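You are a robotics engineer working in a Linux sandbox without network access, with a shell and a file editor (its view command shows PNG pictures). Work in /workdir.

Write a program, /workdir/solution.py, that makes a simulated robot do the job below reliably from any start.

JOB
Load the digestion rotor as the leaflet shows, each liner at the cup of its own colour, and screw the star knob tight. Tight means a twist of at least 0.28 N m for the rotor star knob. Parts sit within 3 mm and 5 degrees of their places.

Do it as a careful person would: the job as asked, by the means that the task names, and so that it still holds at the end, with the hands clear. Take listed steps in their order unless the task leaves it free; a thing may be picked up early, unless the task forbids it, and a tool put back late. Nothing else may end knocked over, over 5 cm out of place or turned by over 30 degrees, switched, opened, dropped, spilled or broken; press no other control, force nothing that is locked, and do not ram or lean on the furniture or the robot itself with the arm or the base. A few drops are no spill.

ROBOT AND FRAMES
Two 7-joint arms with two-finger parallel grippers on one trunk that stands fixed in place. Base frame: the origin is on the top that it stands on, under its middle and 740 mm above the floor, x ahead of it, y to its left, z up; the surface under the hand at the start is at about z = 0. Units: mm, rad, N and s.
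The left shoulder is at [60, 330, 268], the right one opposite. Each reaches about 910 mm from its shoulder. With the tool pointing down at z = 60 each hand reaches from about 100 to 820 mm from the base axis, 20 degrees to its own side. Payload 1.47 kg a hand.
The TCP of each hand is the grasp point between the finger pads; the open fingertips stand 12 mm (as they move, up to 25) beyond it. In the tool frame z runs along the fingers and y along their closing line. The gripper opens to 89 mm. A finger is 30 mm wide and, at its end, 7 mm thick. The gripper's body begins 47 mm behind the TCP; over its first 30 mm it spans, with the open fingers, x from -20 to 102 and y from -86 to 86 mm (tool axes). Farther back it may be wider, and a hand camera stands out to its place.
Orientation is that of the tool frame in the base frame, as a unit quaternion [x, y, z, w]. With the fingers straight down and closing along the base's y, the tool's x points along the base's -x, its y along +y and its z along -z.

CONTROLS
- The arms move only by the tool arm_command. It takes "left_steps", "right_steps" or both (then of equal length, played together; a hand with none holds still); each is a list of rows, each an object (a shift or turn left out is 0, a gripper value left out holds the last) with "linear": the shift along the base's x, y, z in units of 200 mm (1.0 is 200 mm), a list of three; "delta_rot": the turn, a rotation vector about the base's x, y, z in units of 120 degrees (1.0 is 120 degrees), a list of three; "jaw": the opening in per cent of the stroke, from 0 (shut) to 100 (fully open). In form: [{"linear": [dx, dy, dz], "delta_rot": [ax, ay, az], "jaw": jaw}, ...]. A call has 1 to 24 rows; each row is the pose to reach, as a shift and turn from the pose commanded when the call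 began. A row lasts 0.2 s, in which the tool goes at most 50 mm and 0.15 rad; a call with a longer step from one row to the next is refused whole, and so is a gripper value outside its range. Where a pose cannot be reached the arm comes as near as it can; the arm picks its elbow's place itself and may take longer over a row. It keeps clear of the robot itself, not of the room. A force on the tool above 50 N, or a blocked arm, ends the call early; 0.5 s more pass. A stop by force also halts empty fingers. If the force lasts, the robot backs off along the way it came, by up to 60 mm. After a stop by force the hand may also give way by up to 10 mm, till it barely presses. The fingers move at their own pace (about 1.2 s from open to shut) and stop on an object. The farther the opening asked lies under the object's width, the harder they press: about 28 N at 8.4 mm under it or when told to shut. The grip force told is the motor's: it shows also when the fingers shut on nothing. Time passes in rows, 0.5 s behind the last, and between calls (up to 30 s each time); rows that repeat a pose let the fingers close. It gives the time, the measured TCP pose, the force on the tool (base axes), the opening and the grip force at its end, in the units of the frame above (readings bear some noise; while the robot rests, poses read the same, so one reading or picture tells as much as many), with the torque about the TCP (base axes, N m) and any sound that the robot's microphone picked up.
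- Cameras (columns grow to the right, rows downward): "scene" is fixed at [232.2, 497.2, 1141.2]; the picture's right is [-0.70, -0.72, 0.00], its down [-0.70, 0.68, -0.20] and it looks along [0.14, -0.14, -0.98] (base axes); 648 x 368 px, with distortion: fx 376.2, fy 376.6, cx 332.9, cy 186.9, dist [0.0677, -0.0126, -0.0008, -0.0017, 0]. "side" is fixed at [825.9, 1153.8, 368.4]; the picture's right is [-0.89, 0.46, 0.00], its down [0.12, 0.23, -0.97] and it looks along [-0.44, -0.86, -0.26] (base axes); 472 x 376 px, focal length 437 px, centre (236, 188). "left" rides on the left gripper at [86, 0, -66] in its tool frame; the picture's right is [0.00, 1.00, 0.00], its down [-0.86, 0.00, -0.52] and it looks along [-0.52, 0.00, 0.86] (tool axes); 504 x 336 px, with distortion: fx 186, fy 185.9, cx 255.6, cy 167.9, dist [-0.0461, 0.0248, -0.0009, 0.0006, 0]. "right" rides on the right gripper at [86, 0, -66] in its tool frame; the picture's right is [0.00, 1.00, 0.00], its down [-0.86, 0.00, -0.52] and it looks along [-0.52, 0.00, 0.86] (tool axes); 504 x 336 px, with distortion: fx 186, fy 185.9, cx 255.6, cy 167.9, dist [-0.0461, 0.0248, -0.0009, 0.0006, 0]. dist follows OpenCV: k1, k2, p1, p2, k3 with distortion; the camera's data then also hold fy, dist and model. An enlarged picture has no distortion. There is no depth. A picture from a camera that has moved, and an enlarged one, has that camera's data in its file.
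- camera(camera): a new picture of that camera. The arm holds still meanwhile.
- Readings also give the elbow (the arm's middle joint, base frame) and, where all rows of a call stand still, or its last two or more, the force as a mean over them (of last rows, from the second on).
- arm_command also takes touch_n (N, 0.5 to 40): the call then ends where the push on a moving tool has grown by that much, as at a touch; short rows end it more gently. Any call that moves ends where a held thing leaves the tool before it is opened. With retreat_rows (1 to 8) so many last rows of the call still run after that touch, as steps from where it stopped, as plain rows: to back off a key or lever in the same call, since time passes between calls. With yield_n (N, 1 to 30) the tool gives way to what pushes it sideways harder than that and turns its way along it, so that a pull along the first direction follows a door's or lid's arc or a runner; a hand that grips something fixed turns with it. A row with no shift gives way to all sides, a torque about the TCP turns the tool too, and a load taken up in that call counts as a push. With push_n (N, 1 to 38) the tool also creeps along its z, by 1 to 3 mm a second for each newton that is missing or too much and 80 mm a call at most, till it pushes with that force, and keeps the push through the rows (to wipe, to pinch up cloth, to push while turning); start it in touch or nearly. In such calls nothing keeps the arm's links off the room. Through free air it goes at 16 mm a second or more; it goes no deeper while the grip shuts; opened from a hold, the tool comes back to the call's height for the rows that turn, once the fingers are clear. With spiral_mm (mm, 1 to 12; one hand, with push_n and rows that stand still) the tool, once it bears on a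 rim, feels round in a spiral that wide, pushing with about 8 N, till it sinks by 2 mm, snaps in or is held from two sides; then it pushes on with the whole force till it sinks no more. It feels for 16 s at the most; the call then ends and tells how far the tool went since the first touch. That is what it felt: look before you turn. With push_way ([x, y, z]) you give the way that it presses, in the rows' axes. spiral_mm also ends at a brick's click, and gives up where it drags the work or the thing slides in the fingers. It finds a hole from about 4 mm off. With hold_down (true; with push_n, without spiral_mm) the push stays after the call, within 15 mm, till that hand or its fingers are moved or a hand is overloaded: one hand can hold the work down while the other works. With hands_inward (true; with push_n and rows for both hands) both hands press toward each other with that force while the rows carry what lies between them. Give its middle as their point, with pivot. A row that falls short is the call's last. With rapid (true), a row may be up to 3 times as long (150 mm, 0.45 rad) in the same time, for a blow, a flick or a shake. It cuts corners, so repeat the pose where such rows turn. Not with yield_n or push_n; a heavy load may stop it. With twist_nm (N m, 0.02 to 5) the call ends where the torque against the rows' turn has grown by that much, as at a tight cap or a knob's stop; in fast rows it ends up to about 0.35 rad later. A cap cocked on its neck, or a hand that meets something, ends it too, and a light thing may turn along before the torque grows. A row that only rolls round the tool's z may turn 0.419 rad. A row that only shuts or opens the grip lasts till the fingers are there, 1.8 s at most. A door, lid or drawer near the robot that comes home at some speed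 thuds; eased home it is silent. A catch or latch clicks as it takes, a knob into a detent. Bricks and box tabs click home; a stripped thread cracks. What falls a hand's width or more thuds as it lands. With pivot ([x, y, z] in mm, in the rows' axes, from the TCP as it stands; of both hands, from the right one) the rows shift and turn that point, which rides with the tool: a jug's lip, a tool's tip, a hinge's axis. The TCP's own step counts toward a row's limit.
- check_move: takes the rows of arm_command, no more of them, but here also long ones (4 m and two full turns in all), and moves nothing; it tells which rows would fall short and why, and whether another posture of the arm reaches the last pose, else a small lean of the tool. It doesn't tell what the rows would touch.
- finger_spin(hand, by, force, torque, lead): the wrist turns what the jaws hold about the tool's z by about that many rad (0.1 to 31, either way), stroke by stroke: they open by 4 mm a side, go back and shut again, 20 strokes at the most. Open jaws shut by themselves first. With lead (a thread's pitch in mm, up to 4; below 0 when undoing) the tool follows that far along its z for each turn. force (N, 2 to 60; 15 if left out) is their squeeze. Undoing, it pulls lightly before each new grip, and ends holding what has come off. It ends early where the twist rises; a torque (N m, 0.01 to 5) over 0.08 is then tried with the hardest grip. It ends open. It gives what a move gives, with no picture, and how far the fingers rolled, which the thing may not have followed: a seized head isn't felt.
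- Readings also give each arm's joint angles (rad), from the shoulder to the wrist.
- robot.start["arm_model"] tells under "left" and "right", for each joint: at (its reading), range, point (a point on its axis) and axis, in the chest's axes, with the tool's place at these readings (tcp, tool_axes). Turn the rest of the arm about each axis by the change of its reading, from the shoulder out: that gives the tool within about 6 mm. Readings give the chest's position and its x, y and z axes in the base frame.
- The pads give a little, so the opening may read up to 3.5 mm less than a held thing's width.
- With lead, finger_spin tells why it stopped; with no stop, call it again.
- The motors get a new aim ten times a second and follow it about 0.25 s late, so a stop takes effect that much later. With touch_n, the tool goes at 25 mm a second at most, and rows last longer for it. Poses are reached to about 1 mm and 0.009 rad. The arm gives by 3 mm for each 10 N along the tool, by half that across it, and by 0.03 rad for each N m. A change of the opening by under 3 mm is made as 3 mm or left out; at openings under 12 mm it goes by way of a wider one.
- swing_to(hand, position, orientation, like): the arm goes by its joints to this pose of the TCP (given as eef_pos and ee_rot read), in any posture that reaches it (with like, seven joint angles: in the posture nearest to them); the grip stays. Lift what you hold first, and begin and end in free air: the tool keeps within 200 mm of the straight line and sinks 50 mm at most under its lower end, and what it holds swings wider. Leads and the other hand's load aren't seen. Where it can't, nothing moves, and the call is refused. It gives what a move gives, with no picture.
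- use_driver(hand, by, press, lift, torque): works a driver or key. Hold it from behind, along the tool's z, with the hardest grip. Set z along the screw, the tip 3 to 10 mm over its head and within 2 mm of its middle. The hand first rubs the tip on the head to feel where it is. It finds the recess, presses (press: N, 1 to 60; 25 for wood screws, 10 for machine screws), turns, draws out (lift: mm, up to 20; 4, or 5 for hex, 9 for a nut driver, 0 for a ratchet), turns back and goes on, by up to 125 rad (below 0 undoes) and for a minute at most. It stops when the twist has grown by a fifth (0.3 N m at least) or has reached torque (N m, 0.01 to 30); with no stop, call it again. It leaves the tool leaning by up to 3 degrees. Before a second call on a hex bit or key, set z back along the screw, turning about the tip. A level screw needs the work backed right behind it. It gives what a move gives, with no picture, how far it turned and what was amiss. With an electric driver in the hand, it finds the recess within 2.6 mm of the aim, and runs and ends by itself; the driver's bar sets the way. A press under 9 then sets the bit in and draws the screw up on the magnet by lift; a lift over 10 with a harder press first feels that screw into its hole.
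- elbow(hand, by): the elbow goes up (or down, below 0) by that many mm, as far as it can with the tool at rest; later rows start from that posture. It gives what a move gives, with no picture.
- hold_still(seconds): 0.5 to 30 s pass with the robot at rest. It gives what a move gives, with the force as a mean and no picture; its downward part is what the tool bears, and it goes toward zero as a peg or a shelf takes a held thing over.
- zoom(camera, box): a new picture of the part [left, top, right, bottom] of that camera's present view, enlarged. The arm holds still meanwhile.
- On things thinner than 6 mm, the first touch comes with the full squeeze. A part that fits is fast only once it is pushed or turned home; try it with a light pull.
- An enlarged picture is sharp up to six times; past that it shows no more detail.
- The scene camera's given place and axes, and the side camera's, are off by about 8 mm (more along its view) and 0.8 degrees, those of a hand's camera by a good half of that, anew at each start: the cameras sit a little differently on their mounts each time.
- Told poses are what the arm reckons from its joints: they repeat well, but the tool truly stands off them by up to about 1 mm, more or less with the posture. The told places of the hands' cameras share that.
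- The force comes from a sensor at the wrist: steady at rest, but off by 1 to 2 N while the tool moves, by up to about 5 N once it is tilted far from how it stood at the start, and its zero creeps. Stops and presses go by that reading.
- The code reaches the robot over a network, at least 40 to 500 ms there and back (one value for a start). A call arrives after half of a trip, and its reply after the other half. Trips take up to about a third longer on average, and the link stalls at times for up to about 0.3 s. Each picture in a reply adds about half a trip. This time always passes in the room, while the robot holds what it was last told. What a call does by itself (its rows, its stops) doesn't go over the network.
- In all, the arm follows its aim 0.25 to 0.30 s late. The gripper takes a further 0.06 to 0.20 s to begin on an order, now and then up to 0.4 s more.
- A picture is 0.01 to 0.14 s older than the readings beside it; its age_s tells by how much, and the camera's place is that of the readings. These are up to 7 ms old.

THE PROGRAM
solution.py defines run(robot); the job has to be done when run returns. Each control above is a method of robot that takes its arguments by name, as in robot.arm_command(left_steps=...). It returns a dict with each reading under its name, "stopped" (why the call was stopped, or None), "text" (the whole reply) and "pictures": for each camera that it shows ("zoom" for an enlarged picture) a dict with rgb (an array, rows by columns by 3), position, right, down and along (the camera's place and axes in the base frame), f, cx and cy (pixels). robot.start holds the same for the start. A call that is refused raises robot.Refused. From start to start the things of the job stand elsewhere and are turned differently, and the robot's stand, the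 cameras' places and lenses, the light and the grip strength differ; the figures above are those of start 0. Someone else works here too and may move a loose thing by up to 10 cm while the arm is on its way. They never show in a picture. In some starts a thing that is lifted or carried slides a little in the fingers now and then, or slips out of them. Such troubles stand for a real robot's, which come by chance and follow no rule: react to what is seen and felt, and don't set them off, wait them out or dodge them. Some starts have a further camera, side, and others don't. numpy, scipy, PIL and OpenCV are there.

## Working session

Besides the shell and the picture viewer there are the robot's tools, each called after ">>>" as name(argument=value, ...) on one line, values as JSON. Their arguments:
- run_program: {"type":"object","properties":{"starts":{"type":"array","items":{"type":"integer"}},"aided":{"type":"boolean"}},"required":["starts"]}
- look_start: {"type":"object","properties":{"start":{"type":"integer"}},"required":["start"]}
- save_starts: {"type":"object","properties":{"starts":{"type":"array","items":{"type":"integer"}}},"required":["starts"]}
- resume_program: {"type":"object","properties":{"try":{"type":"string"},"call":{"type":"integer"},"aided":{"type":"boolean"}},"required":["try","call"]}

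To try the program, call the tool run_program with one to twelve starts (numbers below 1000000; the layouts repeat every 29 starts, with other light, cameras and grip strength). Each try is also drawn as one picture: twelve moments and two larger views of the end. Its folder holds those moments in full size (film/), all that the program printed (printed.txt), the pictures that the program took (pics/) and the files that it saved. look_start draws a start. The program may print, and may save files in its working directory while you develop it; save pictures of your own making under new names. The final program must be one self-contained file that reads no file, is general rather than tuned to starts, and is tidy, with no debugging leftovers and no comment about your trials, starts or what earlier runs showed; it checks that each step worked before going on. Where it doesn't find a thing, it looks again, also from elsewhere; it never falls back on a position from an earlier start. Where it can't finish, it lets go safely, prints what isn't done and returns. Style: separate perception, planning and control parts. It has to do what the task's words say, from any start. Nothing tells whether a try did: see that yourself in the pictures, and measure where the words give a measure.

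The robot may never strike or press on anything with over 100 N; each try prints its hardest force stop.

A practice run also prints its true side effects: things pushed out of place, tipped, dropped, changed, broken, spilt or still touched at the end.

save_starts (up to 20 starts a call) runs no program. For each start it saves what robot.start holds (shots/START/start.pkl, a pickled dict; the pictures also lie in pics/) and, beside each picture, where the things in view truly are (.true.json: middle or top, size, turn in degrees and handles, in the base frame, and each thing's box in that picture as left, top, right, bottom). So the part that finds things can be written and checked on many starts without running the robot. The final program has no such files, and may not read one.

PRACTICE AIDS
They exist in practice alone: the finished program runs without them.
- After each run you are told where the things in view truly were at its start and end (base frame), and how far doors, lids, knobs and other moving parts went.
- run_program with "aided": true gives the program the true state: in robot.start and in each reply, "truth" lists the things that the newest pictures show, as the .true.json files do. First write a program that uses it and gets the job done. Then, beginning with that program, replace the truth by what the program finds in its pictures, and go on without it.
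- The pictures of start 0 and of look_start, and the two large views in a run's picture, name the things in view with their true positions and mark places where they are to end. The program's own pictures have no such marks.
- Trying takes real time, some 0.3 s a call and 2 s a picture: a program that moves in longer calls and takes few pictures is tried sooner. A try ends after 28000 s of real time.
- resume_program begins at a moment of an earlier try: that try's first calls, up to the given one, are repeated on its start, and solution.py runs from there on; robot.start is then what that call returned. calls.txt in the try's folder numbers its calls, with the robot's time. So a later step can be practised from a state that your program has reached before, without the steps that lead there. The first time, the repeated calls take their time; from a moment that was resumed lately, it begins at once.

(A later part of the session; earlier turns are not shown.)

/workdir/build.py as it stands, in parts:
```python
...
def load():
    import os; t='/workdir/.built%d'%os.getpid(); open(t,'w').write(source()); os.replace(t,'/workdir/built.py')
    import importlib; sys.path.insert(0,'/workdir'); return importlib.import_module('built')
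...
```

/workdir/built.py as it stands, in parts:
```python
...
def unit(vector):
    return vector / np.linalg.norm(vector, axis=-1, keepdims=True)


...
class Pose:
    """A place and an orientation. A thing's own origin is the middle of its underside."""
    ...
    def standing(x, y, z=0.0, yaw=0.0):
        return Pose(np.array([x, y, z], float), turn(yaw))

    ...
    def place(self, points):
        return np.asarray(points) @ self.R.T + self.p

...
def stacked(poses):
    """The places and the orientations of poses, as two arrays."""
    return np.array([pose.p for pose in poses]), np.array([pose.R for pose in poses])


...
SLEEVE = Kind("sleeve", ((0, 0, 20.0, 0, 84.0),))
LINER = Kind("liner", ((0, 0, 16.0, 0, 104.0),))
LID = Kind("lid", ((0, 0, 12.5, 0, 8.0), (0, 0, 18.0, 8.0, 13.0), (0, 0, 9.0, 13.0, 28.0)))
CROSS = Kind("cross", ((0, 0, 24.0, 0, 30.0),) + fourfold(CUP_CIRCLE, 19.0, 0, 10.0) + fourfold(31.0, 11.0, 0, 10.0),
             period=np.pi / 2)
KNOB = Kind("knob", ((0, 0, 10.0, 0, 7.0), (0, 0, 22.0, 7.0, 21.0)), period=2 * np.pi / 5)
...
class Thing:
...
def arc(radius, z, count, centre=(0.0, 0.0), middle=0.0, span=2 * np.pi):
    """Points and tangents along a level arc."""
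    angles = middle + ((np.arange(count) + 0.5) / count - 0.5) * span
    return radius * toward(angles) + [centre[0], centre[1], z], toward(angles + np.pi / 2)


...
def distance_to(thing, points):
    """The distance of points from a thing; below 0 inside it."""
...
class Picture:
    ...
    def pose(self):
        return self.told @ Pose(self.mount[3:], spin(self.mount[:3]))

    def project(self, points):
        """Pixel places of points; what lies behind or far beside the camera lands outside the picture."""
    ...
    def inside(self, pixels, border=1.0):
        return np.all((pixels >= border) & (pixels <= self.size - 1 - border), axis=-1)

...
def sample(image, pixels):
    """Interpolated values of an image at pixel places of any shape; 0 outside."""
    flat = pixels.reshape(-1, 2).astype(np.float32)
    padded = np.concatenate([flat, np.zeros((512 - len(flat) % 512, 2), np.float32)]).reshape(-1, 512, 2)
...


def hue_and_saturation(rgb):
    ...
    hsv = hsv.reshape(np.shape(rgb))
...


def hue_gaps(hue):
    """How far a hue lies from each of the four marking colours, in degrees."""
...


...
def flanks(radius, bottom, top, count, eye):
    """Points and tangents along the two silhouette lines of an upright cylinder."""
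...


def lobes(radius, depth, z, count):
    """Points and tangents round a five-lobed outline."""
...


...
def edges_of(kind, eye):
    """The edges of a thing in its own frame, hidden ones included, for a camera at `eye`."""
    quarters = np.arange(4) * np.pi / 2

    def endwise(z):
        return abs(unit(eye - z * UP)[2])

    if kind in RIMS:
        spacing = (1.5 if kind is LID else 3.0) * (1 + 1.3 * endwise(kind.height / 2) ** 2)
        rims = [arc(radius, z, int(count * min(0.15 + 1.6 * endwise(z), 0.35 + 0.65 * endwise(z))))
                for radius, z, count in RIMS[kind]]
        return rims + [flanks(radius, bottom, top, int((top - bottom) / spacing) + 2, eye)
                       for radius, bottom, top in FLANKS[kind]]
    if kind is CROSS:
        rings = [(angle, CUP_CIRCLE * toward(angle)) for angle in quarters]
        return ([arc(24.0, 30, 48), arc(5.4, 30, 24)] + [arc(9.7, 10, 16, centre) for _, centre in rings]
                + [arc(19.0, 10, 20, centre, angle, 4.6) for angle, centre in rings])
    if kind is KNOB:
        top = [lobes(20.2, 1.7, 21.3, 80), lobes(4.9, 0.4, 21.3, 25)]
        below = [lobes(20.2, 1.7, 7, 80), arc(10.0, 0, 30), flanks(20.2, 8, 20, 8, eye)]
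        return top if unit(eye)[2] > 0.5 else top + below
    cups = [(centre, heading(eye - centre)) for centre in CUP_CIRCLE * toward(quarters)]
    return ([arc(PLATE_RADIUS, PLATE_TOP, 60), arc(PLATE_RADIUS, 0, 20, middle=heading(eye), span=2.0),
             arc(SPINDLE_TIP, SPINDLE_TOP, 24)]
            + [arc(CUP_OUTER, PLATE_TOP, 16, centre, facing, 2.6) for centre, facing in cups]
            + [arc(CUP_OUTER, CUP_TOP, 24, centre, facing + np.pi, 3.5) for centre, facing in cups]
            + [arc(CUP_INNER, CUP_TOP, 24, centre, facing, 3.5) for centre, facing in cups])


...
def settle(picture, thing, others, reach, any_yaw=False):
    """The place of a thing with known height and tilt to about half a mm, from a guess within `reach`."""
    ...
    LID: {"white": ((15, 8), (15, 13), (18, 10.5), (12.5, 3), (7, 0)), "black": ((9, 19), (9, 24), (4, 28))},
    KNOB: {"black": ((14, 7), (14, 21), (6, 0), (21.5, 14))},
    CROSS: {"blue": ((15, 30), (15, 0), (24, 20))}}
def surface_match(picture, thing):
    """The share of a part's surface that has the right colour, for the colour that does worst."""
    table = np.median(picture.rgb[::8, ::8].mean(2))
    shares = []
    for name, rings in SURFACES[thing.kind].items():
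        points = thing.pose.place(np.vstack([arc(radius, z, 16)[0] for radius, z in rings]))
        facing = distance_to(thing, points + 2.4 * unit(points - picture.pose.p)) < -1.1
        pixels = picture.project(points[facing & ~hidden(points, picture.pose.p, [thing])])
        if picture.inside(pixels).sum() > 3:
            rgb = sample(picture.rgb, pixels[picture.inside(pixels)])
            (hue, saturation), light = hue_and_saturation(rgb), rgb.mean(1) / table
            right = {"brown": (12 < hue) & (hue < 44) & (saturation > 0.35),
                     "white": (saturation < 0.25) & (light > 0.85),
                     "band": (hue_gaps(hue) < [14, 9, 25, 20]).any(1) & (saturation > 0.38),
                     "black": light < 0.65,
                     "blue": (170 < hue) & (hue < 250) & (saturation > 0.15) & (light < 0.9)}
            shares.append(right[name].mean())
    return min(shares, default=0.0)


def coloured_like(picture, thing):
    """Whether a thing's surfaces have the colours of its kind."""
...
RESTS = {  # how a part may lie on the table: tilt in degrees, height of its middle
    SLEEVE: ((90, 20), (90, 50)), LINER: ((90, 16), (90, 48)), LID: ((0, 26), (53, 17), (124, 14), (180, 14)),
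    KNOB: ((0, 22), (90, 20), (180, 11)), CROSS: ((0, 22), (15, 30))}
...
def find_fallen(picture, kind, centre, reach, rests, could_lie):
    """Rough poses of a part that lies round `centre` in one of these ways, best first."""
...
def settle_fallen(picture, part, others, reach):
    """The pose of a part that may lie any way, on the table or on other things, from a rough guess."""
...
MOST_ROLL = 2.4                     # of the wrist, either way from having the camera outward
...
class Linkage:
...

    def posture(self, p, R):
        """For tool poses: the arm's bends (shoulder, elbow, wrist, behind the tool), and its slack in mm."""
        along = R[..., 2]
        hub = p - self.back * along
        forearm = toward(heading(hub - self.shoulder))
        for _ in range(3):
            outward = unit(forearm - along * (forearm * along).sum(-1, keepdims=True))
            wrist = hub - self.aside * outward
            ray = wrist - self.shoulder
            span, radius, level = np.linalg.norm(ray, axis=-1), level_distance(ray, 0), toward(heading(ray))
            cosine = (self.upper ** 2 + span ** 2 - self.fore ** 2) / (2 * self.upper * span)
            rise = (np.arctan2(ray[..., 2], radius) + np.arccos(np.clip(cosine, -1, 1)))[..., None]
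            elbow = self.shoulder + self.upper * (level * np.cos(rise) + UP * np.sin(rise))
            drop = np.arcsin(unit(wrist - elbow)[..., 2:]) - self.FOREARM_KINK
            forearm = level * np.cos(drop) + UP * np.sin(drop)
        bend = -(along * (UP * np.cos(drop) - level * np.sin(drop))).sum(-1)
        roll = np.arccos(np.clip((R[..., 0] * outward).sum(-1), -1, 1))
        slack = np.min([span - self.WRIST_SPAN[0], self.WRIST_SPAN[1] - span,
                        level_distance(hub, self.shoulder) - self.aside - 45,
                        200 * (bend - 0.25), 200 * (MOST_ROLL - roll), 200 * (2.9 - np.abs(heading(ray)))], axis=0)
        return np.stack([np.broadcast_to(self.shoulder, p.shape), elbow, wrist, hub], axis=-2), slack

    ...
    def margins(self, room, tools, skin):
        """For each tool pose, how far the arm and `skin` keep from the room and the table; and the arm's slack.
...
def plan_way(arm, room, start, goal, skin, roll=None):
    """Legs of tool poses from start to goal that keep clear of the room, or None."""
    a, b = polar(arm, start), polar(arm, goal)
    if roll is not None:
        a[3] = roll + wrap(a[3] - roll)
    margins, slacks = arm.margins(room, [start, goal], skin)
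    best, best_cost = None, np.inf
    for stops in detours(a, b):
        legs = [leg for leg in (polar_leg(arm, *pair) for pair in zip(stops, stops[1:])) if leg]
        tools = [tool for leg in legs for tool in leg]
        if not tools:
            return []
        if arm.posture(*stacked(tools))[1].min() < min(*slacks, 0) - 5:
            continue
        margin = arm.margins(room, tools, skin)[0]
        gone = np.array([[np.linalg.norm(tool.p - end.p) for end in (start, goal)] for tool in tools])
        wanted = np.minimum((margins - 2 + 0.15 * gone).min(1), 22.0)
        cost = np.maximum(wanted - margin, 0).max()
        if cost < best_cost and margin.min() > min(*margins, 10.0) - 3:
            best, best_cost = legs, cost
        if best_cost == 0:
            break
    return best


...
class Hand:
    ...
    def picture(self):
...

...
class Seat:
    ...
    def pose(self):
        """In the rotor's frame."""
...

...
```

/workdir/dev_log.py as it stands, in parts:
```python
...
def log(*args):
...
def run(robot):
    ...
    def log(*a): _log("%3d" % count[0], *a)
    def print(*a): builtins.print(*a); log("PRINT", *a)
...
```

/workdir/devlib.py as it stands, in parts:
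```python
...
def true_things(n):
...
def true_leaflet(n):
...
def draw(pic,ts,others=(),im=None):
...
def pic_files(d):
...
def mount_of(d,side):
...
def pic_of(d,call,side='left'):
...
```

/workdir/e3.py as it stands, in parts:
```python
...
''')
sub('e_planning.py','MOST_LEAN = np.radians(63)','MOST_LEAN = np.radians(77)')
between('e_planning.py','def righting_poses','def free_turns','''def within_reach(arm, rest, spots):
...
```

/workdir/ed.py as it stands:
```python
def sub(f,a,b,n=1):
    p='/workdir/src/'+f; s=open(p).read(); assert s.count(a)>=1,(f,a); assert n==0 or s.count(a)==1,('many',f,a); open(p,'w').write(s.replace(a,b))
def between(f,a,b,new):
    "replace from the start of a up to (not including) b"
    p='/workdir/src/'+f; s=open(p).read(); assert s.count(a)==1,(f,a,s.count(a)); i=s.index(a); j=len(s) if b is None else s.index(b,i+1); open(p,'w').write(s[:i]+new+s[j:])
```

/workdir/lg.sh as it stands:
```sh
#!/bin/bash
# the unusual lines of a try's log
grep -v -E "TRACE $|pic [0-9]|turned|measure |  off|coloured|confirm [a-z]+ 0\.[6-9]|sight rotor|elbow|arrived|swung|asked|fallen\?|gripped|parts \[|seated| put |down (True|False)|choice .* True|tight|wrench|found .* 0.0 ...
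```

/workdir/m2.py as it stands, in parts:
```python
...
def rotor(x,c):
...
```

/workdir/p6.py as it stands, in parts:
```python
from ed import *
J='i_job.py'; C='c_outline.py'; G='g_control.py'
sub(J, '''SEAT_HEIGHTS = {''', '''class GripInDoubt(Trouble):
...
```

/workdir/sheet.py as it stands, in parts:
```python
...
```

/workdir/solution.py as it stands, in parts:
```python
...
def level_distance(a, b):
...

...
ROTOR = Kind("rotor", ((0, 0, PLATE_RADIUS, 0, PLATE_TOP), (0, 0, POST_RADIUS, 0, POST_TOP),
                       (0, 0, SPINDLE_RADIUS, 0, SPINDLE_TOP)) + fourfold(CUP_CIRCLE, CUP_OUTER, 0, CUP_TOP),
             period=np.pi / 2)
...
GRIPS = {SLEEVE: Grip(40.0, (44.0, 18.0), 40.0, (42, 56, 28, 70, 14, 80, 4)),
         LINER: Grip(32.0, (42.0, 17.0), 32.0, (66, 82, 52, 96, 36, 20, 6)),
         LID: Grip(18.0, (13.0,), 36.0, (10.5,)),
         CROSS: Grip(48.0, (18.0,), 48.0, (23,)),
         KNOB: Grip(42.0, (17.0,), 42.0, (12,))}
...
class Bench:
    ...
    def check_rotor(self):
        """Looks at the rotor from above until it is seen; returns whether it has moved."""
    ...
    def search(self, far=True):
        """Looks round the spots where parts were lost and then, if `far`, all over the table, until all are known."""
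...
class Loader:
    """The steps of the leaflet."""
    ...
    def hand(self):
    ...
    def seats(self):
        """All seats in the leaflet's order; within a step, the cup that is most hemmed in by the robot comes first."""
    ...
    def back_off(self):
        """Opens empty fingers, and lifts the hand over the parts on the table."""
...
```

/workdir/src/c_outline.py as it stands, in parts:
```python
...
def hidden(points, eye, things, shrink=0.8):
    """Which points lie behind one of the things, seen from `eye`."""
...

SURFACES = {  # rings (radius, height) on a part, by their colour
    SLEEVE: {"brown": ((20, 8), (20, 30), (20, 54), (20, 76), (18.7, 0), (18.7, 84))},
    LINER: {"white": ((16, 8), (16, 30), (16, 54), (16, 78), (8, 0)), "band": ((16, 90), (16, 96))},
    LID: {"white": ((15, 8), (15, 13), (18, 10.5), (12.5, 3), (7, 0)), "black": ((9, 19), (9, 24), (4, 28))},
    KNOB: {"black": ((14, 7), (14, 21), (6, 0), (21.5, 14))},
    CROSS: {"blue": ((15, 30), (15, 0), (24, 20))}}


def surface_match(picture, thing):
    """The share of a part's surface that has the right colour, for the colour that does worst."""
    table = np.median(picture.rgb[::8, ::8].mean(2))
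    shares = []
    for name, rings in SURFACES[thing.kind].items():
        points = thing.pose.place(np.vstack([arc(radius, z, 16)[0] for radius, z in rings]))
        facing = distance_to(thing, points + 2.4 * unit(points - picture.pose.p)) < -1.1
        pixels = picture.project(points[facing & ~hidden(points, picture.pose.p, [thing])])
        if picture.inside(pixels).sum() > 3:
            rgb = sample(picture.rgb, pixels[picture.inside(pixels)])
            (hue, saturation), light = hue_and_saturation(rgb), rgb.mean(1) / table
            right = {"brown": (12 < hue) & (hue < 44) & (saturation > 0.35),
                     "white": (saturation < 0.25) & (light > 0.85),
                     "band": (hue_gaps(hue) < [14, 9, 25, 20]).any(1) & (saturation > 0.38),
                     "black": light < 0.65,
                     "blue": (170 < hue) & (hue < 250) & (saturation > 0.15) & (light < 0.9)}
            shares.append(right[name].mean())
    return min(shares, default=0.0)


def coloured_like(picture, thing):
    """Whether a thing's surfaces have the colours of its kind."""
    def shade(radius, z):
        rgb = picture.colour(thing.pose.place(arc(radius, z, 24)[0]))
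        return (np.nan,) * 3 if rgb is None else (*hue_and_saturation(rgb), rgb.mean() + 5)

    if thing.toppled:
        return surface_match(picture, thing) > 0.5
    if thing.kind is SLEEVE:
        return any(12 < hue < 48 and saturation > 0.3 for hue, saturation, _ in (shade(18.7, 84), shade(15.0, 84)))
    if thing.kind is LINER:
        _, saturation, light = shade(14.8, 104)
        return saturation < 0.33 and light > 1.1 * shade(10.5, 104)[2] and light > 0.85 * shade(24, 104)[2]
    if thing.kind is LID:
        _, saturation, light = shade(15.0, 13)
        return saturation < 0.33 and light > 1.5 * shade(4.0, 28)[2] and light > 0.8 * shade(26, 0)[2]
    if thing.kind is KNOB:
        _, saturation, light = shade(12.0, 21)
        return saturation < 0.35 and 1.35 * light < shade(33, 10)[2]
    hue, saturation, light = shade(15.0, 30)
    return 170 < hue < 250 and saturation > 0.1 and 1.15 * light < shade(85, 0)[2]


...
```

View /workdir/view/a.png

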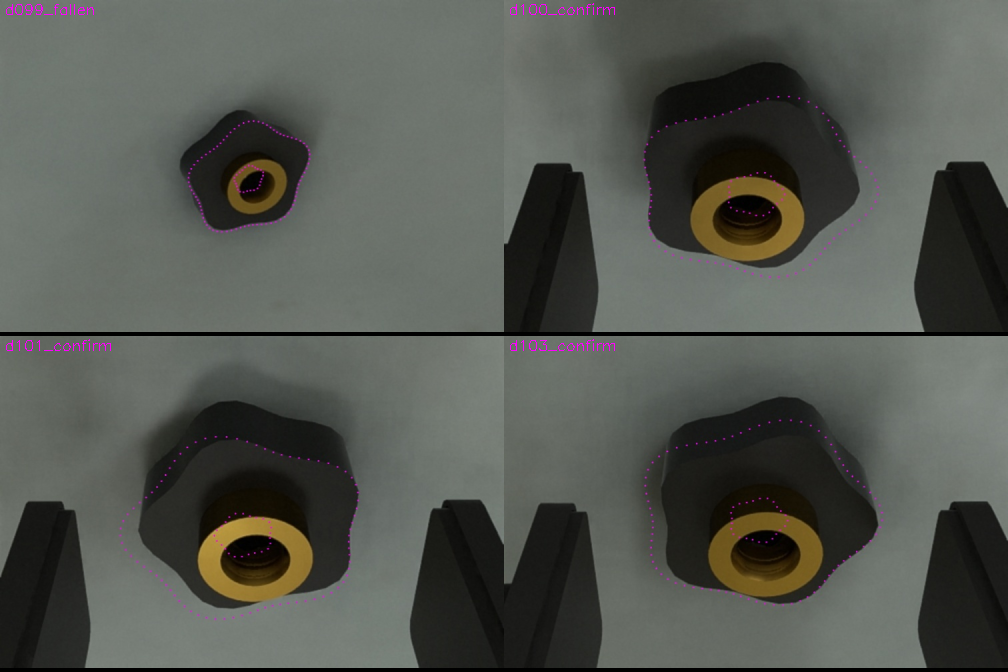

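```bash
cd /workdir && cat dev_exp.py; cat slips.sh; grep -h -E "^ *[0-9]+ found .*\] +[0-9.]+ " runs/0[234]*/log.txt | awk '$1>70' | grep -v "\] 0.00 " | grep "True True" | sed 's/[][]/ /g' | awk '$8>0.6{printf "%s %.0f %.0f %.0f tilt %.0f  r=%.0f\n",$3,$4,$5,$6,$7,sqrt(($4-60)^2+($5-330)^2)}' | sort -t= -k2 -n | head -30; python3 sheet.py a 3 runs/045_start152/d094* runs/045_start152/d095* runs/045_start152/d096* $(ls runs/045_start161/d*.jpg | tail -3)
```

```text
import pickle
np.set_printoptions(precision=2, suppress=True, linewidth=200)
def log(*a): pass
def debug_picture(*a): pass
def revive(robot, n):
    s = pickle.load(open('/workdir/shots/%d/start.pkl' % n, 'rb'))
    class R:
        Refused = robot.Refused
        start = s
        def __getattr__(self, k):
            def call(**a):
                r = getattr(robot, k)(**a)
                if False:
                    side = a.get("hand") or ("left" if "left_steps" in a else "right")
                    print("   ", k, side, np.array(r[side + "_joint angles"]), np.array(r[side + "_eef_pos"]).round(), np.array(r[side + "_elbow"]).round(), r.get("stopped"), r["time"])
                return r
            return call
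    b = Bench(R())
    for h in b.hands: h.reading = robot.start
    return b
def log(*a): print(*a)
def run(robot):
    b = revive(robot, 27)
    hand = b.hands[0]
    w = Wrench(hand, hand.tool, 0, -5); w.zero = 0.0, 0.0
    on = w.turn_on
    def spy(*a): on(*a); print("%.2f %.1f" % tuple(w.sense()), end=" | ")
    w.turn_on = spy
    w.tighten(AIMED_TWIST)
    hand.set_gap(56); hand.move(hand.tool.raised(60))
for d in "$@"; do if [ -f $d/log.txt ] && grep -q "lost at" $d/log.txt; then echo "== $d"; grep -n -E "lost at" $d/log.txt | while IFS=: read n rest; do sed -n "1,${n}p" $d/log.txt | grep -E " pick " | tail -1 | cut -c1-60; echo "$rest"; sed -n "${n},\$p" $d/log.txt | grep -E "found .* 0\.[6-9][0-9] " | head -1; done; fi; done
sleeve 162 269 20 tilt 90  r=119
lid 198 286 16 tilt 136  r=145
lid 154 188 16 tilt 132  r=171
sleeve 206 231 20 tilt 90  r=177
liner 218 191 16 tilt 90  r=210
sleeve 260 260 20 tilt 90  r=212
sleeve 250 200 75 tilt 9  r=230
sleeve 263 221 81 tilt 9  r=231
sleeve 245 184 77 tilt 9  r=236
liner 225 157 16 tilt 90  r=239
sleeve 255 193 88 tilt 17  r=239
sleeve 252 187 88 tilt 21  r=240
sleeve 263 201 76 tilt 9  r=240
sleeve 258 476 20 tilt 90  r=246
sleeve 267 187 77 tilt 17  r=252
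sleeve 272 186 76 tilt 10  r=256
liner 199 113 16 tilt 90  r=258
sleeve 263 170 80 tilt 11  r=258
knob 339 223 172 tilt 0  r=298
sleeve 202 67 20 tilt 90  r=300
sleeve 362 291 37 tilt 62  r=305
cross 358 252 112 tilt 0  r=308
sleeve 294 540 20 tilt 90  r=314
sleeve 305 527 20 tilt 90  r=314
liner 276 98 16 tilt 90  r=317
sleeve 337 490 19 tilt 88  r=319
sleeve 336 494 20 tilt 90  r=321
sleeve 308 537 20 tilt 90  r=323
sleeve 308 537 20 tilt 90  r=323
sleeve 309 536 20 tilt 90  r=323
```

View /workdir/view/a.png

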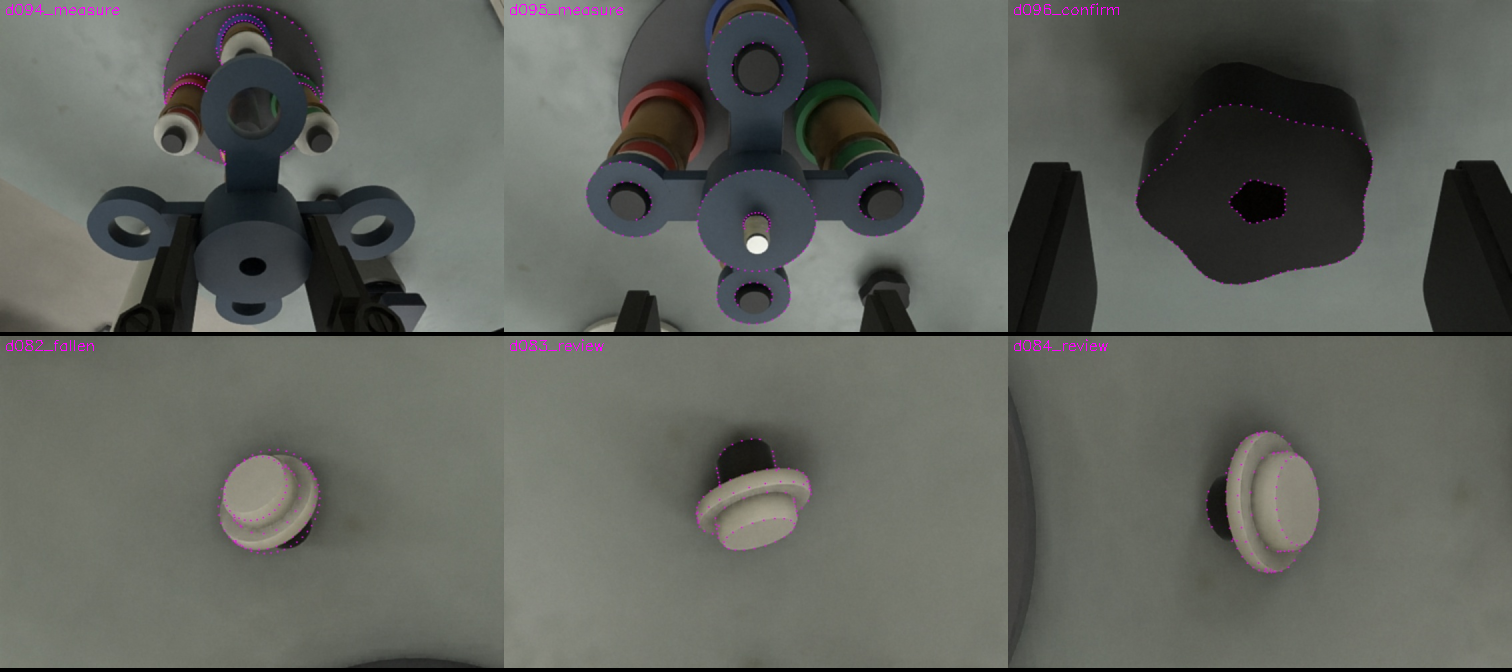

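```bash
cd /workdir && python3 - <<'E'
from ed import *
sub('e_planning.py','def posture(self, p, R):','def posture(self, p, R, most_roll=MOST_ROLL):')
sub('e_planning.py','200 * (bend - 0.25), 200 * (MOST_ROLL - roll),','200 * (bend - 0.25), 200 * (most_roll - roll),')
sub('e_planning.py','''    """Legs of tool poses from start to goal that keep clear of the room, or None."""
    a, b =''','''    """Legs of tool poses from start to goal that keep clear of the room, or None."""
    def slack(tools):
        """On the way, the wrist's roll only goes from what it is to what it is to be."""
        return arm.posture(*stacked(tools), most_roll=np.inf)[1].min()

    a, b =''')
sub('e_planning.py','margins, slacks = arm.margins(room, [start, goal], skin)','margins = arm.margins(room, [start, goal], skin)[0]')
sub('e_planning.py','if arm.posture(*stacked(tools))[1].min() < min(*slacks, 0) - 5:','if slack(tools) < min(slack([start, goal]), 0) - 5:')
sub('c_outline.py','''KNOB: {"black": ((14, 7), (14, 21), (6, 0), (21.5, 14))},''','''KNOB: {"black": ((14, 7), (14, 21), (21.5, 14)), "brass": ((8, 0),)},''')
sub('c_outline.py','''                     "white": (saturation < 0.25) & (light > 0.85),''','''                     "brass": (25 < hue) & (hue < 60) & (saturation > 0.35),
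                     "white": (saturation < 0.25) & (light > 0.85),''')
sub('c_outline.py','''below = [lobes(20.2, 1.7, 7, 80), arc(10.0, 0, 30), flanks(20.2, 8, 20, 8, eye)]''','''below = [lobes(20.2, 1.7, 7, 80), arc(10.0, 0, 30), arc(6.0, 0, 20), flanks(20.2, 8, 20, 8, eye)]''')
E
python3 t_153.py | tail -4
cat > t_152.py <<'E'
from devlib import *
import built
d='runs/045_start152'
files=pic_files(d)
pic=pic_of(d,364)
could=lambda m: np.ones(len(m),bool)
hints=find_fallen(pic,KNOB,np.array([164.,96,0]),240.,RESTS[KNOB],could)
for h in hints: print(h.middle,np.degrees(h.pose.tilt),h.score)
ims=[]
for c in (365,380,390,400,410,412):
    close=pic_of(d,c)
    up=settle(close,Thing(KNOB,Pose.standing(270,-38)),[],12.,any_yaw=True)
    print(c,'upright',up.middle,up.score,coloured_like(close,up))
    part=settle_fallen(close,hints[0] if c==365 else first,[],8.)
    if c==365: first=part
    print('   fallen',part.middle,np.degrees(part.pose.tilt),part.score,coloured_like(close,part),surface_match(close,part))
    ims.append(draw(close,[part]))
cv2.imwrite('view/a.png',np.vstack([np.hstack(ims[:3]),np.hstack(ims[3:])]))
E
python3 t_152.py
```

```text
310 -2.2 (array([349.92, 209.41, 310.  ]), True)
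310 -0.75 (array([349.92, 209.41, 310.  ]), True)
310 0.75 (array([349.92, 209.41, 310.  ]), True)
310 2.2 (array([349.92, 209.41, 310.  ]), True)
[267.45 -27.05  22.  ] 0.0 0.710078835792015
[235.05 222.75  20.  ] 89.99999999999999 0.6827474779167032
[270.15 -37.85  11.  ] 180.0 0.6561543423301669
[275.55 142.75  20.  ] 89.99999999999999 0.6479446449531485
[278.25 145.45  20.  ] 89.99999999999999 0.6352909026392765
[229.65 225.45  20.  ] 89.99999999999999 0.6304505796867572
[245.85 175.15  20.  ] 89.99999999999999 0.5995273146274825
[235.05 188.65  20.  ] 89.99999999999999 0.5949741673187009
[275.55 191.35  20.  ] 89.99999999999999 0.5083712826351376
[323.15 180.55  20.  ] 89.99999999999999 0.4998214667155856
[315.05 177.85  20.  ] 89.99999999999999 0.4991260812092021
[-34.65  25.95  20.  ] 89.99999999999999 0.49555482998072053
[317.75 137.35  20.  ] 89.99999999999999 0.4869395216766667
[290.75 191.35  20.  ] 89.99999999999999 0.4596264657120773
[320.45 127.55  20.  ] 89.99999999999999 0.4488171294914975
[363.65 150.85  22.  ] 0.0 0.42127384086587033
[ 8.55 57.35 20.  ] 89.99999999999999 0.4145112981273515
[-34.65  12.45  20.  ] 89.99999999999999 0.4054281083009693
[ 3.15  4.35 20.  ] 89.99999999999999 0.40226890411489513
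[50.75 -6.45 20.  ] 89.99999999999999 0.3884560424068479
[ 0.45  1.65 20.  ] 89.99999999999999 0.3824407007344005
[45.35  7.05 20.  ] 89.99999999999999 0.36753659839032654
[ 30.15 -59.45  20.  ] 89.99999999999999 0.2739506275729115
[ 24.75 -54.05  20.  ] 89.99999999999999 0.2637888059964727
[-21.15 -29.75  20.  ] 89.99999999999999 0.25157402853611344
[-15.75 -27.05  20.  ] 89.99999999999999 0.2434001920049875
[344.75 153.55  20.  ] 89.99999999999999 0.22674378239401327
[ 13.95 -27.05  20.  ] 89.99999999999999 0.2163430654071565
[ 58.85 -24.35  20.  ] 89.99999999999999 0.19390693642351992
[285.35 -14.55  20.  ] 89.99999999999999 0.1773930231934997
[38.25 60.05 20.  ] 89.99999999999999 0.17412404654611105
365 upright [269.5 -32.   10.5] 0.6609611181659487 True
   fallen [270.36 -32.47  17.51] 42.76054345441991 0.6040433989425581 True 0.875
380 upright [278.  -49.   10.5] 0.37822160440812985 True
   fallen [270.92 -38.37  18.  ] 44.86193630868174 0.4077132603883723 False 0.4
390 upright [272.5 -51.   10.5] 0.36611225908809847 True
   fallen [268.12 -40.27  17.67] 43.43389261024982 0.3725650247339687 False 0.4
400 upright [276.  -39.   10.5] 0.3254584638851737 True
   fallen [270.66 -37.28   2.1 ] 0.09329702615704472 0.6223671981903433 True 0.8095238095238095
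410 upright [261.5 -47.5  10.5] 0.3684237655519888 True
   fallen [263.98 -38.4   19.53] 52.23304714795105 0.33212345294743467 False 0.5
412 upright [261.  -49.5  10.5] 0.3284205855868312 True
   fallen [260.38 -48.41  10.5 ] 5.915117333884395e-06 0.3250765343488261 False 0.7
```

```bash
cd /workdir && python3 - <<'E'
from ed import *
between('c_outline.py','SURFACES = {','def coloured_like','''SURFACES = {  # rings (radius, height) on a part, by their colour
    SLEEVE: {"brown": ((20, 8), (20, 30), (20, 54), (20, 76), (18.7, 0), (18.7, 84))},
    LINER: {"white": ((16, 8), (16, 30), (16, 54), (16, 78), (8, 0)), "band": ((16, 90), (16, 96))},
    LID: {"white": ((15, 8), (15, 13), (18, 10.5), (12.5, 3), (7, 0)), "black": ((9, 19), (9, 24), (4, 28))},
    KNOB: {"black": ((14, 7), (14, 21), (21.5, 14)), "brass": ((8, 0),), "no brass": ((5, 21), (8, 21), (11, 21))},
    CROSS: {"blue": ((15, 30), (15, 0), (24, 20))}}


def surface_shares(picture, thing):
    """For each colour that a part turns to the camera, the share of that surface which shows it."""
    table = np.median(picture.rgb[::8, ::8].mean(2))
    shares = {}
    for name, rings in SURFACES[thing.kind].items():
        points = thing.pose.place(np.vstack([arc(radius, z, 16)[0] for radius, z in rings]))
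        facing = distance_to(thing, points + 2.4 * unit(points - picture.pose.p)) < -1.1
        pixels = picture.project(points[facing & ~hidden(points, picture.pose.p, [thing])])
        if picture.inside(pixels).sum() > 3:
            rgb = sample(picture.rgb, pixels[picture.inside(pixels)])
            (hue, saturation), light = hue_and_saturation(rgb), rgb.mean(1) / table
            brass = (25 < hue) & (hue < 60) & (saturation > 0.35) & (light > 0.5)
            right = {"brown": (12 < hue) & (hue < 44) & (saturation > 0.35),
                     "white": (saturation < 0.25) & (light > 0.85),
                     "band": (hue_gaps(hue) < [14, 9, 25, 20]).any(1) & (saturation > 0.38),
                     "black": light < 0.65,
                     "blue": (170 < hue) & (hue < 250) & (saturation > 0.15) & (light < 0.9),
                     "brass": brass, "no brass": ~brass}
            shares[name] = right[name].mean()
    return shares


def surface_match(picture, thing):
    """The share of a part's surface that has the right colour, for the colour that does worst."""
    return min(surface_shares(picture, thing).values(), default=0.0)


''')
sub('c_outline.py','''    if thing.toppled:
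        return surface_match(picture, thing) > 0.5
''','''    if thing.kind is KNOB and surface_shares(picture, thing).get("no brass", 1.0) < 0.9:
        return False   # its brass hub shows: it lies upside down
    if thing.toppled:
        return surface_match(picture, thing) > 0.5
''')
E
sed -i 's/^for h in hints:/for h in hints[:5]:/; s/up.score,coloured_like(close,up))/up.score,coloured_like(close,up),surface_shares(close,up))/' t_152.py; python3 t_152.py
```

```text
[235.05 222.75  20.  ] 89.99999999999999 0.6827474779167032
[270.15 -37.85  11.  ] 180.0 0.6561543423301669
[275.55 142.75  20.  ] 89.99999999999999 0.6479446449531485
[278.25 145.45  20.  ] 89.99999999999999 0.6352909026392765
[229.65 225.45  20.  ] 89.99999999999999 0.6304505796867572
365 upright [269.5 -32.   10.5] 0.6609611181659487 False {'black': np.float64(0.9047619047619048), 'no brass': np.float64(0.625)}
   fallen [219.07 240.58  21.99] 71.81406650952881 0.0 False 0.0
380 upright [278.  -49.   10.5] 0.37822160440812985 False {'black': np.float64(0.7142857142857143), 'no brass': np.float64(0.8125)}
   fallen [251.11 189.41  24.21] 108.76409342981874 0.0 False 0.0
390 upright [272.5 -51.   10.5] 0.36611225908809847 False {'black': np.float64(0.7), 'no brass': np.float64(0.7916666666666666)}
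   fallen [239.07 172.94  24.21] 108.76409342981874 0.0 False 0.0
400 upright [276.  -39.   10.5] 0.3254584638851737 False {'black': np.float64(0.8095238095238095), 'no brass': np.float64(0.625)}
   fallen [251.53 211.31  24.21] 108.76409342981874 0.0 False 0.0
410 upright [261.5 -47.5  10.5] 0.3684237655519888 False {'black': np.float64(0.6666666666666666), 'no brass': np.float64(0.8125)}
   fallen [218.52 166.62  24.21] 108.76409342981874 0.0 False 0.0
412 upright [261.  -49.5  10.5] 0.3284205855868312 False {'black': np.float64(0.7), 'no brass': np.float64(0.875)}
   fallen [218.3  154.9   24.21] 108.76409342981874 0.0 False 0.0
```

```bash
cd /workdir && python3 - <<'E'
from ed import *
sub('c_outline.py','''    KNOB: {"black": ((14, 7), (14, 21), (21.5, 14)), "brass": ((8, 0),), "no brass": ((5, 21), (8, 21), (11, 21))},''','''    KNOB: {"black": ((14, 7), (14, 21), (21.5, 14)), "brass": ((8, 0), (10, 2.5)),
           "no brass": ((5, 21), (8, 21), (11, 21))},''')
sub('c_outline.py','''(saturation > 0.35) & (light > 0.5)
''','''(saturation > 0.35)
''')
sub('c_outline.py','''"no brass": ~brass}''','''"no brass": ~brass | (light < 0.5)}''')
E
python3 t_152.py; cat dev_drop.py
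```

```text
[235.05 222.75  20.  ] 89.99999999999999 0.6827474779167032
[270.15 -37.85  11.  ] 180.0 0.6561543423301669
[275.55 191.35  20.  ] 89.99999999999999 0.5083712826351376
[317.75 137.35  20.  ] 89.99999999999999 0.4869395216766667
[267.45 -22.65  22.  ] 0.0 0.45935274083305044
365 upright [269.5 -32.   10.5] 0.6609611181659487 False {'black': np.float64(0.9047619047619048), 'no brass': np.float64(0.625)}
   fallen [219.07 240.58  21.99] 71.81406650952881 0.0 False 0.0
380 upright [278.  -49.   10.5] 0.37822160440812985 False {'black': np.float64(0.7142857142857143), 'no brass': np.float64(0.8125)}
   fallen [251.11 189.41  24.21] 108.76409342981874 0.0 False 0.0
390 upright [272.5 -51.   10.5] 0.36611225908809847 False {'black': np.float64(0.7), 'no brass': np.float64(0.7916666666666666)}
   fallen [239.07 172.94  24.21] 108.76409342981874 0.0 False 0.0
400 upright [276.  -39.   10.5] 0.3254584638851737 False {'black': np.float64(0.8095238095238095), 'no brass': np.float64(0.625)}
   fallen [251.53 211.31  24.21] 108.76409342981874 0.0 False 0.0
410 upright [261.5 -47.5  10.5] 0.3684237655519888 False {'black': np.float64(0.6666666666666666), 'no brass': np.float64(0.8125)}
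   fallen [218.52 166.62  24.21] 108.76409342981874 0.0 False 0.0
412 upright [261.  -49.5  10.5] 0.3284205855868312 False {'black': np.float64(0.7), 'no brass': np.float64(0.875)}
   fallen [218.3  154.9   24.21] 108.76409342981874 0.0 False 0.0
# development only: lets parts go in mid-air, to practise the recovery
_D = {"left": None, "rng": None, "count": 0}
_P, _MOST = dict(sleeve=0.12, liner=0.15, lid=0.35, cross=0.45, knob=0.55), 5
_pick, _play = Loader.pick, Hand.play
def pick(self, plan):
    if _D["rng"] is None: _D["rng"] = np.random.default_rng(int(abs(self.bench.robot.start["left_eef_pos"][0] * 100 + self.bench.rotor.pose.p[0].round())))
    _D["left"] = _D["rng"].uniform(40, 620) if _D["rng"].random() < _P[plan.part.kind.name] and _D["count"] < _MOST else None
    _pick(self, plan)
def play(self, tools, **options):
    if self.held is None or _D["left"] is None or options: return _play(self, tools, **options)
    gone = np.cumsum(np.linalg.norm(np.diff([self.tool.p] + [t.p for t in tools], axis=0), axis=1))
    if gone[-1] < _D["left"]:
        _D["left"] -= gone[-1]
        return _play(self, tools)
    k = int(np.searchsorted(gone, _D["left"])); _D["left"] = None; _D["count"] += 1
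    if k > 6: _play(self, tools[:k - 4]); tools, k = tools[k - 4:], 4
    rows = self.rows(tools[:k + 3])
    for row in rows[max(k - 1, 0):]: row["jaw"] = min(100.0, 100 * (self.width + 14) / FULL_GAP)
    self.call("arm_command", **{self.side + "_steps": rows})
    print("INDUCED DROP of", self.held.kind.name, self.load.pose.p.round())
    self.set_gap(self.width - 10)
    return "the held thing left the tool"
Loader.pick, Hand.play = pick, play
```

```bash
cd /workdir && sed -i 's/hints\[0\] if c==365/hints[1] if c==365/' t_152.py && python3 t_152.py | grep fallen; cat build.py; cat truth.py; grep -E "parts \[|calibration|seated" runs/045_start152/log.txt | cut -c1-600 | head -5; sed -n 355,365p runs/045_start152/calls.txt
```

```text
   fallen [270.7  -36.04  10.5 ] 179.9999973001307 0.8679362677761211 True 0.8095238095238095
   fallen [270.31 -37.3   10.5 ] 179.99999532368915 0.8397288858946251 True 0.9411764705882353
   fallen [270.52 -37.9   10.5 ] 179.99999548225452 0.9125037375565925 True 0.8888888888888888
   fallen [271.08 -37.48  10.5 ] 179.99999532368915 0.9194559526798035 True 0.8823529411764706
   fallen [269.81 -36.98  10.5 ] 179.99999524638955 0.8748206199536422 True 1.0
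   fallen [269.88 -37.38  10.5 ] 179.99999502168694 0.7411988085687354 True 1.0
import glob,sys,re
def source(extra=()):
    return ''.join(open(f).read() for f in sorted(glob.glob('/workdir/src/*.py')))+''.join('\n\n'+open('/workdir/'+f).read() for f in extra)
def final():
    lines=[l for l in source().split('\n') if not re.match(r'\s*(if [^:]*: )?(log|debug_picture)\(',l) and not l.endswith('# dev')]
    return re.sub(r'\n{4,}','\n\n\n','\n'.join(lines))
def load():
    import os; t='/workdir/.built%d'%os.getpid(); open(t,'w').write(source()); os.replace(t,'/workdir/built.py')
    import importlib; sys.path.insert(0,'/workdir'); return importlib.import_module('built')
if __name__=='__main__':
    open('/workdir/solution.py','w').write((source(sys.argv[1:]) if sys.argv[1:] else final()).rstrip('\n')+'\n')
import json,glob,pickle,os
import numpy as np
def things(n):
    out=[]
    for f in sorted(glob.glob(f'/workdir/shots/{n}/pics/*.true.json')):
        for t in json.load(open(f))['things']:
            if not any(o['name']==t['name'] and o['centre']==t['centre'] for o in out): out.append(t)
    return out
def start(n): return pickle.load(open(f'/workdir/shots/{n}/start.pkl','rb'))
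 15 calibration left [2.82 0.42 2.02] [-5.3  -1.37 -1.87] 0.19 [0.90 0.90 0.93 0.89]
 47 parts [[sleeve None [475.00 258.00]] [sleeve None [296.00 414.00]] [liner green [268.00 59.00]] [sleeve None [525.00 377.00]] [liner yellow [398.00 51.00]] [lid None [144.00 201.00]] [lid None [564.00 215.00]] [lid None [452.00 358.00]] [cross None [635.00 459.00]] [sleeve None [495.00 582.00]] [knob None [161.00 95.00]] [lid None [20.00 172.00]] [liner blue [211.00 21.00]] [liner red [245.00 -78.00]]] []
 71   seated sleeve at the yellow cup [ 0.08 -1.31  0.33] 0.17
 95   seated sleeve at the red cup [0.08 0.89 0.55] 0.09
118   seated sleeve at the green cup [ 0.31 -1.29  0.83] 0.04
355 517.5 s arm_command
356 518.8 s arm_command
357 520.7 s arm_command
358 522.4 s arm_command
359 523.7 s arm_command
360 523.8 s camera
361 528.3 s arm_command
362 529.5 s elbow
363 529.6 s camera
364 530.0 s zoom
365 536.2 s zoom
```

```bash
cd /workdir && cat > mk_resume.py <<'E'
"""python3 mk_resume.py RUNDIR CALL : builds a solution.py that goes on from that call, with the state read from the log"""
import sys,re,subprocess
from devlib import *
d,call=sys.argv[1],int(sys.argv[2]); n=int(d.rstrip('/').split('start')[-1])
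lines=[l for l in open(d+'/log.txt') if l.split()[0].isdigit() and int(l.split()[0])<=call]
T=true_things(n); rotor=[t for t in T if t.kind is ROTOR][0]; L=true_leaflet(n)
seated=list(dict.fromkeys(m.group(1) for l in lines if (m:=re.search(r'seated (.*?) \[',l))))
lost=[(m.group(1)) for l in lines if (m:=re.search(r'lost at \[(.*?)\]',l))][-1]
kind=[l.split()[2] for l in lines if l.split()[1]=='pick'][-1]
side=[l.split()[2] for l in lines if l.split()[1]=='choice'][-1]
mounts={s:mount_of(d,s).tolist() for s in ('left','right')}
open('dev_resume.py','w').write(f'''
_Bench = Bench
def Bench(robot):
    import pickle
    now = robot.start
    class R:
        Refused = robot.Refused
        start = pickle.load(open('/workdir/shots/{n}/start.pkl', 'rb'))
        def __getattr__(self, k): return getattr(robot, k)
    b = _Bench(R())
    for h in b.hands:
        h.reading = now; h.mount[:] = {mounts}[h.side]; h.calibrated = bool(h.mount.any())
    b.rotor = Thing(ROTOR, Pose.standing(*{rotor.pose.p[:2].tolist()}, yaw={rotor.pose.yaw}))
    b.colours = ["green", "blue", "red", "yellow"]
    b.leaflet, b.doubt = Pose.standing(*{L.p[:2].tolist()}, yaw={L.yaw}), 6.0
    b.hands.sort(key=lambda hand: level_distance(hand.arm.shoulder, b.rotor.pose.p))
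    b.hand, b.idle = sorted(b.hands, key=lambda h: h.side != "{side}")
    b.table = list(np.array({[t.pose.p.tolist() for t in T if t.kind is not ROTOR]}))
    def survey():
        for seat in Loader(b).seats():
            if str(seat) in {seated}: b.loaded[seat] = Thing(seat.kind, seat.pose, seat.colour if seat.kind is LINER else None)
        b.lost = [Thing({kind.upper()}, Pose.standing(*{[float(x) for x in lost.split()][:2]}))]
        b.hand.width = GRIPS[{kind.upper()}].width
        Loader(b).back_off()
        b.check_rotor()
        b.search()
    b.survey = survey
    return b
_work = Loader.work
def work(self):
    self.checked = set(self.bench.loaded)
    _work(self)
Loader.work = work
''')
subprocess.run(['python3','build.py','dev_log.py','dev_resume.py']+sys.argv[3:])
E
python3 mk_resume.py runs/045_start152 359 && cat dev_resume.py | cut -c1-200 | head -30
```

```text
_Bench = Bench
def Bench(robot):
    import pickle
    now = robot.start
    class R:
        Refused = robot.Refused
        start = pickle.load(open('/workdir/shots/152/start.pkl', 'rb'))
        def __getattr__(self, k): return getattr(robot, k)
    b = _Bench(R())
    for h in b.hands:
        h.reading = now; h.mount[:] = {'left': [0.00282, 0.00042, 0.00202, -5.3, -1.37, -1.87], 'right': [0.0, 0.0, 0.0, 0.0, 0.0, 0.0]}[h.side]; h.calibrated = bool(h.mount.any())
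    b.rotor = Thing(ROTOR, Pose.standing(*[316.0, 218.0], yaw=-1.5533430342749532))
    b.colours = ["green", "blue", "red", "yellow"]
    b.leaflet, b.doubt = Pose.standing(*[520.42436779375, 92.8128417460311], yaw=-2.321287905152458), 6.0
    b.hands.sort(key=lambda hand: level_distance(hand.arm.shoulder, b.rotor.pose.p))
    b.hand, b.idle = sorted(b.hands, key=lambda h: h.side != "left")
    b.table = list(np.array([[475.0, 258.0, 0.0], [244.0, -77.0, 0.0], [144.0, 202.0, 0.0], [495.0, 583.0, 0.0], [398.0, 52.0, 0.0], [564.0, 216.0, 0.0], [526.0, 378.0, 0.0], [268.0, 60.0, 0.0], [453.
    def survey():
        for seat in Loader(b).seats():
            if str(seat) in ['sleeve at the yellow cup', 'sleeve at the red cup', 'sleeve at the green cup', 'sleeve at the blue cup', 'liner at the yellow cup', 'liner at the red cup', 'liner at the 
        b.lost = [Thing(KNOB, Pose.standing(*[164.54, 96.64]))]
        b.hand.width = GRIPS[KNOB].width
        Loader(b).back_off()
        b.check_rotor()
        b.search()
    b.survey = survey
    return b
_work = Loader.work
def work(self):
```

>>> resume_program(try="045_start152", call=359)

```text
start 152: the program ran to its end; ended at 986 s after 227 calls; force stops 0; side effects: none; picture: runs/047_start152/film.png
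truly, at the start (base frame, mm): digestion rotor middle [316.0, 218.0, 84.0], turned -134.0 degrees; pressure sleeve middle [475.0, 258.0, 42.0], turned -18.0 degrees; red banded liner middle [244.0, -77.0, 52.0], turned -40.0 degrees; liner lid middle [144.0, 202.0, 14.0], turned 0.0 degrees; pressure sleeve middle [495.0, 583.0, 42.0], turned 145.0 degrees; yellow banded liner middle [398.0, 52.0, 52.0], turned -145.0 degrees; liner lid middle [564.0, 216.0, 14.0], turned -47.0 degrees; pressure sleeve middle [526.0, 378.0, 42.0], turned -127.0 degrees; green banded liner middle [268.0, 60.0, 52.0], turned -161.0 degrees; liner lid middle [453.0, 359.0, 14.0], turned -137.0 degrees; pressure sleeve middle [297.0, 415.0, 42.0], turned 116.0 degrees; blue banded liner middle [210.0, 23.0, 52.0], turned -2.0 degrees; liner lid middle [19.0, 174.0, 14.0], turned 29.0 degrees; rotor clamping cross middle [636.0, 459.0, 15.0], turned -139.0 degrees; rotor star knob middle [160.0, 97.0, 11.0], turned 82.0 degrees; leaflet middle [591.0, 27.0, 133.0], turned -133.0 degrees
truly, at the end (base frame, mm): digestion rotor middle [316.0, 218.0, 84.0], turned -135.0 degrees; pressure sleeve middle [373.0, 219.0, 56.0], turned -37.0 degrees; red banded liner middle [316.0, 274.0, 66.0], turned 82.0 degrees; liner lid middle [317.0, 162.0, 124.0], turned 30.0 degrees; pressure sleeve middle [317.0, 162.0, 56.0], turned 25.0 degrees; yellow banded liner middle [261.0, 218.0, 66.0], turned 112.0 degrees; liner lid middle [261.0, 217.0, 124.0], turned -177.0 degrees; pressure sleeve middle [316.0, 274.0, 56.0], turned -37.0 degrees; green banded liner middle [317.0, 162.0, 66.0], turned 158.0 degrees; liner lid middle [317.0, 274.0, 124.0], turned -126.0 degrees; pressure sleeve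 middle [261.0, 218.0, 56.0], turned -42.0 degrees; blue banded liner middle [373.0, 219.0, 66.0], turned 37.0 degrees; liner lid middle [373.0, 218.0, 124.0], turned 130.0 degrees; rotor clamping cross middle [317.0, 218.0, 138.0], turned -135.0 degrees; rotor star knob middle [316.0, 218.0, 164.0], turned 174.0 degrees
The rotor is loaded and the knob tightened to 0.47 N m.
real 390 s, cpu 136 s, calls 227
```

```bash
cd /workdir && ./lg.sh runs/047_start152 200 | head -50
```

```text
  9 choice left -32.76 False
 13 review fallen knob [270.44 -37.42   9.33] [-0.25 -1.07 -1.17] 179.88 0.82
 13 pick knob None [270.42 -37.43  19.83] moved [-0.25 -1.07 -1.17] 0.82 [ -1.05 427.52  30.8    0.    -0.     0.52   0.  ]
 22 held 0.48 shift [ 0.13  0.06 -1.02] turn [-0.16 -0.08  0.62] gap 42.90
 22 set down knob [517.   255.5   27.41] 108.00 [ -0.18 459.97  35.27   1.22  -0.    -0.73  -0.  ]
 25 held 0.49 shift [ 0.45  1.51 -0.72] turn [-2.58  0.08 -3.93] gap 42.90
 28   down [ 0.58 -0.62  0.23] [-0.8 -1.1  0.9] [ 0.83  0.4  -0.41  2.29 -1.01  0.69  2.37]
 74 found knob [401.44 187.55  24.33] 111.88 0.54 None False True 0.00
 75 found knob [516.42 256.51  22.  ] 90.00 0.59 None True True 0.00
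 77 found knob [403.86 226.62  24.33] 111.82 0.64 None False True 0.00
 82 found knob [521.12 263.04  14.05] 29.27 0.27 None True True 0.00
 83 found knob [354.51 236.84  48.3 ] 90.05 0.46 None False True 0.00
 84 found knob [400.73 247.83  24.37] 116.90 0.53 None False True 0.00
 85 found knob [413.66 196.32  24.21] 108.89 0.39 None False True 0.00
 90 found knob [512.29 259.17  21.14] 95.75 0.60 None True True 0.00
 90 choice left 2.30 False
 94 review fallen knob [514.27 259.29  22.  ] [1.97 0.12 0.86] 90.00 0.97
 94 pick knob None [508.17 250.74  22.  ] moved [1.97 0.12 0.86] 0.97 [ -0.14 462.26  36.8    1.09   0.     0.52  -0.  ]
103 set down knob [600.   337.5    9.33] 12.00 [  0.04 536.48  28.53  -1.22  -0.04  -0.84  -0.02]
109   down [ 0.52  0.03 -0.32] [-0.2 -0.3  0.4] [-0.1   0.63 -0.25  1.94  1.23  1.08 -2.42]
114 found knob [598.88 339.98  10.43] 0.00 0.94 None True True 
134   twisted [-1.38  0.5   8.29] [-3.3  3.5  3.8]
137 knob off axis [ -0.16  -0.16 161.35]
138 knob off axis [ -0.13  -0.11 161.41]
220 knob off axis [  0.45  -0.19 153.21]
```

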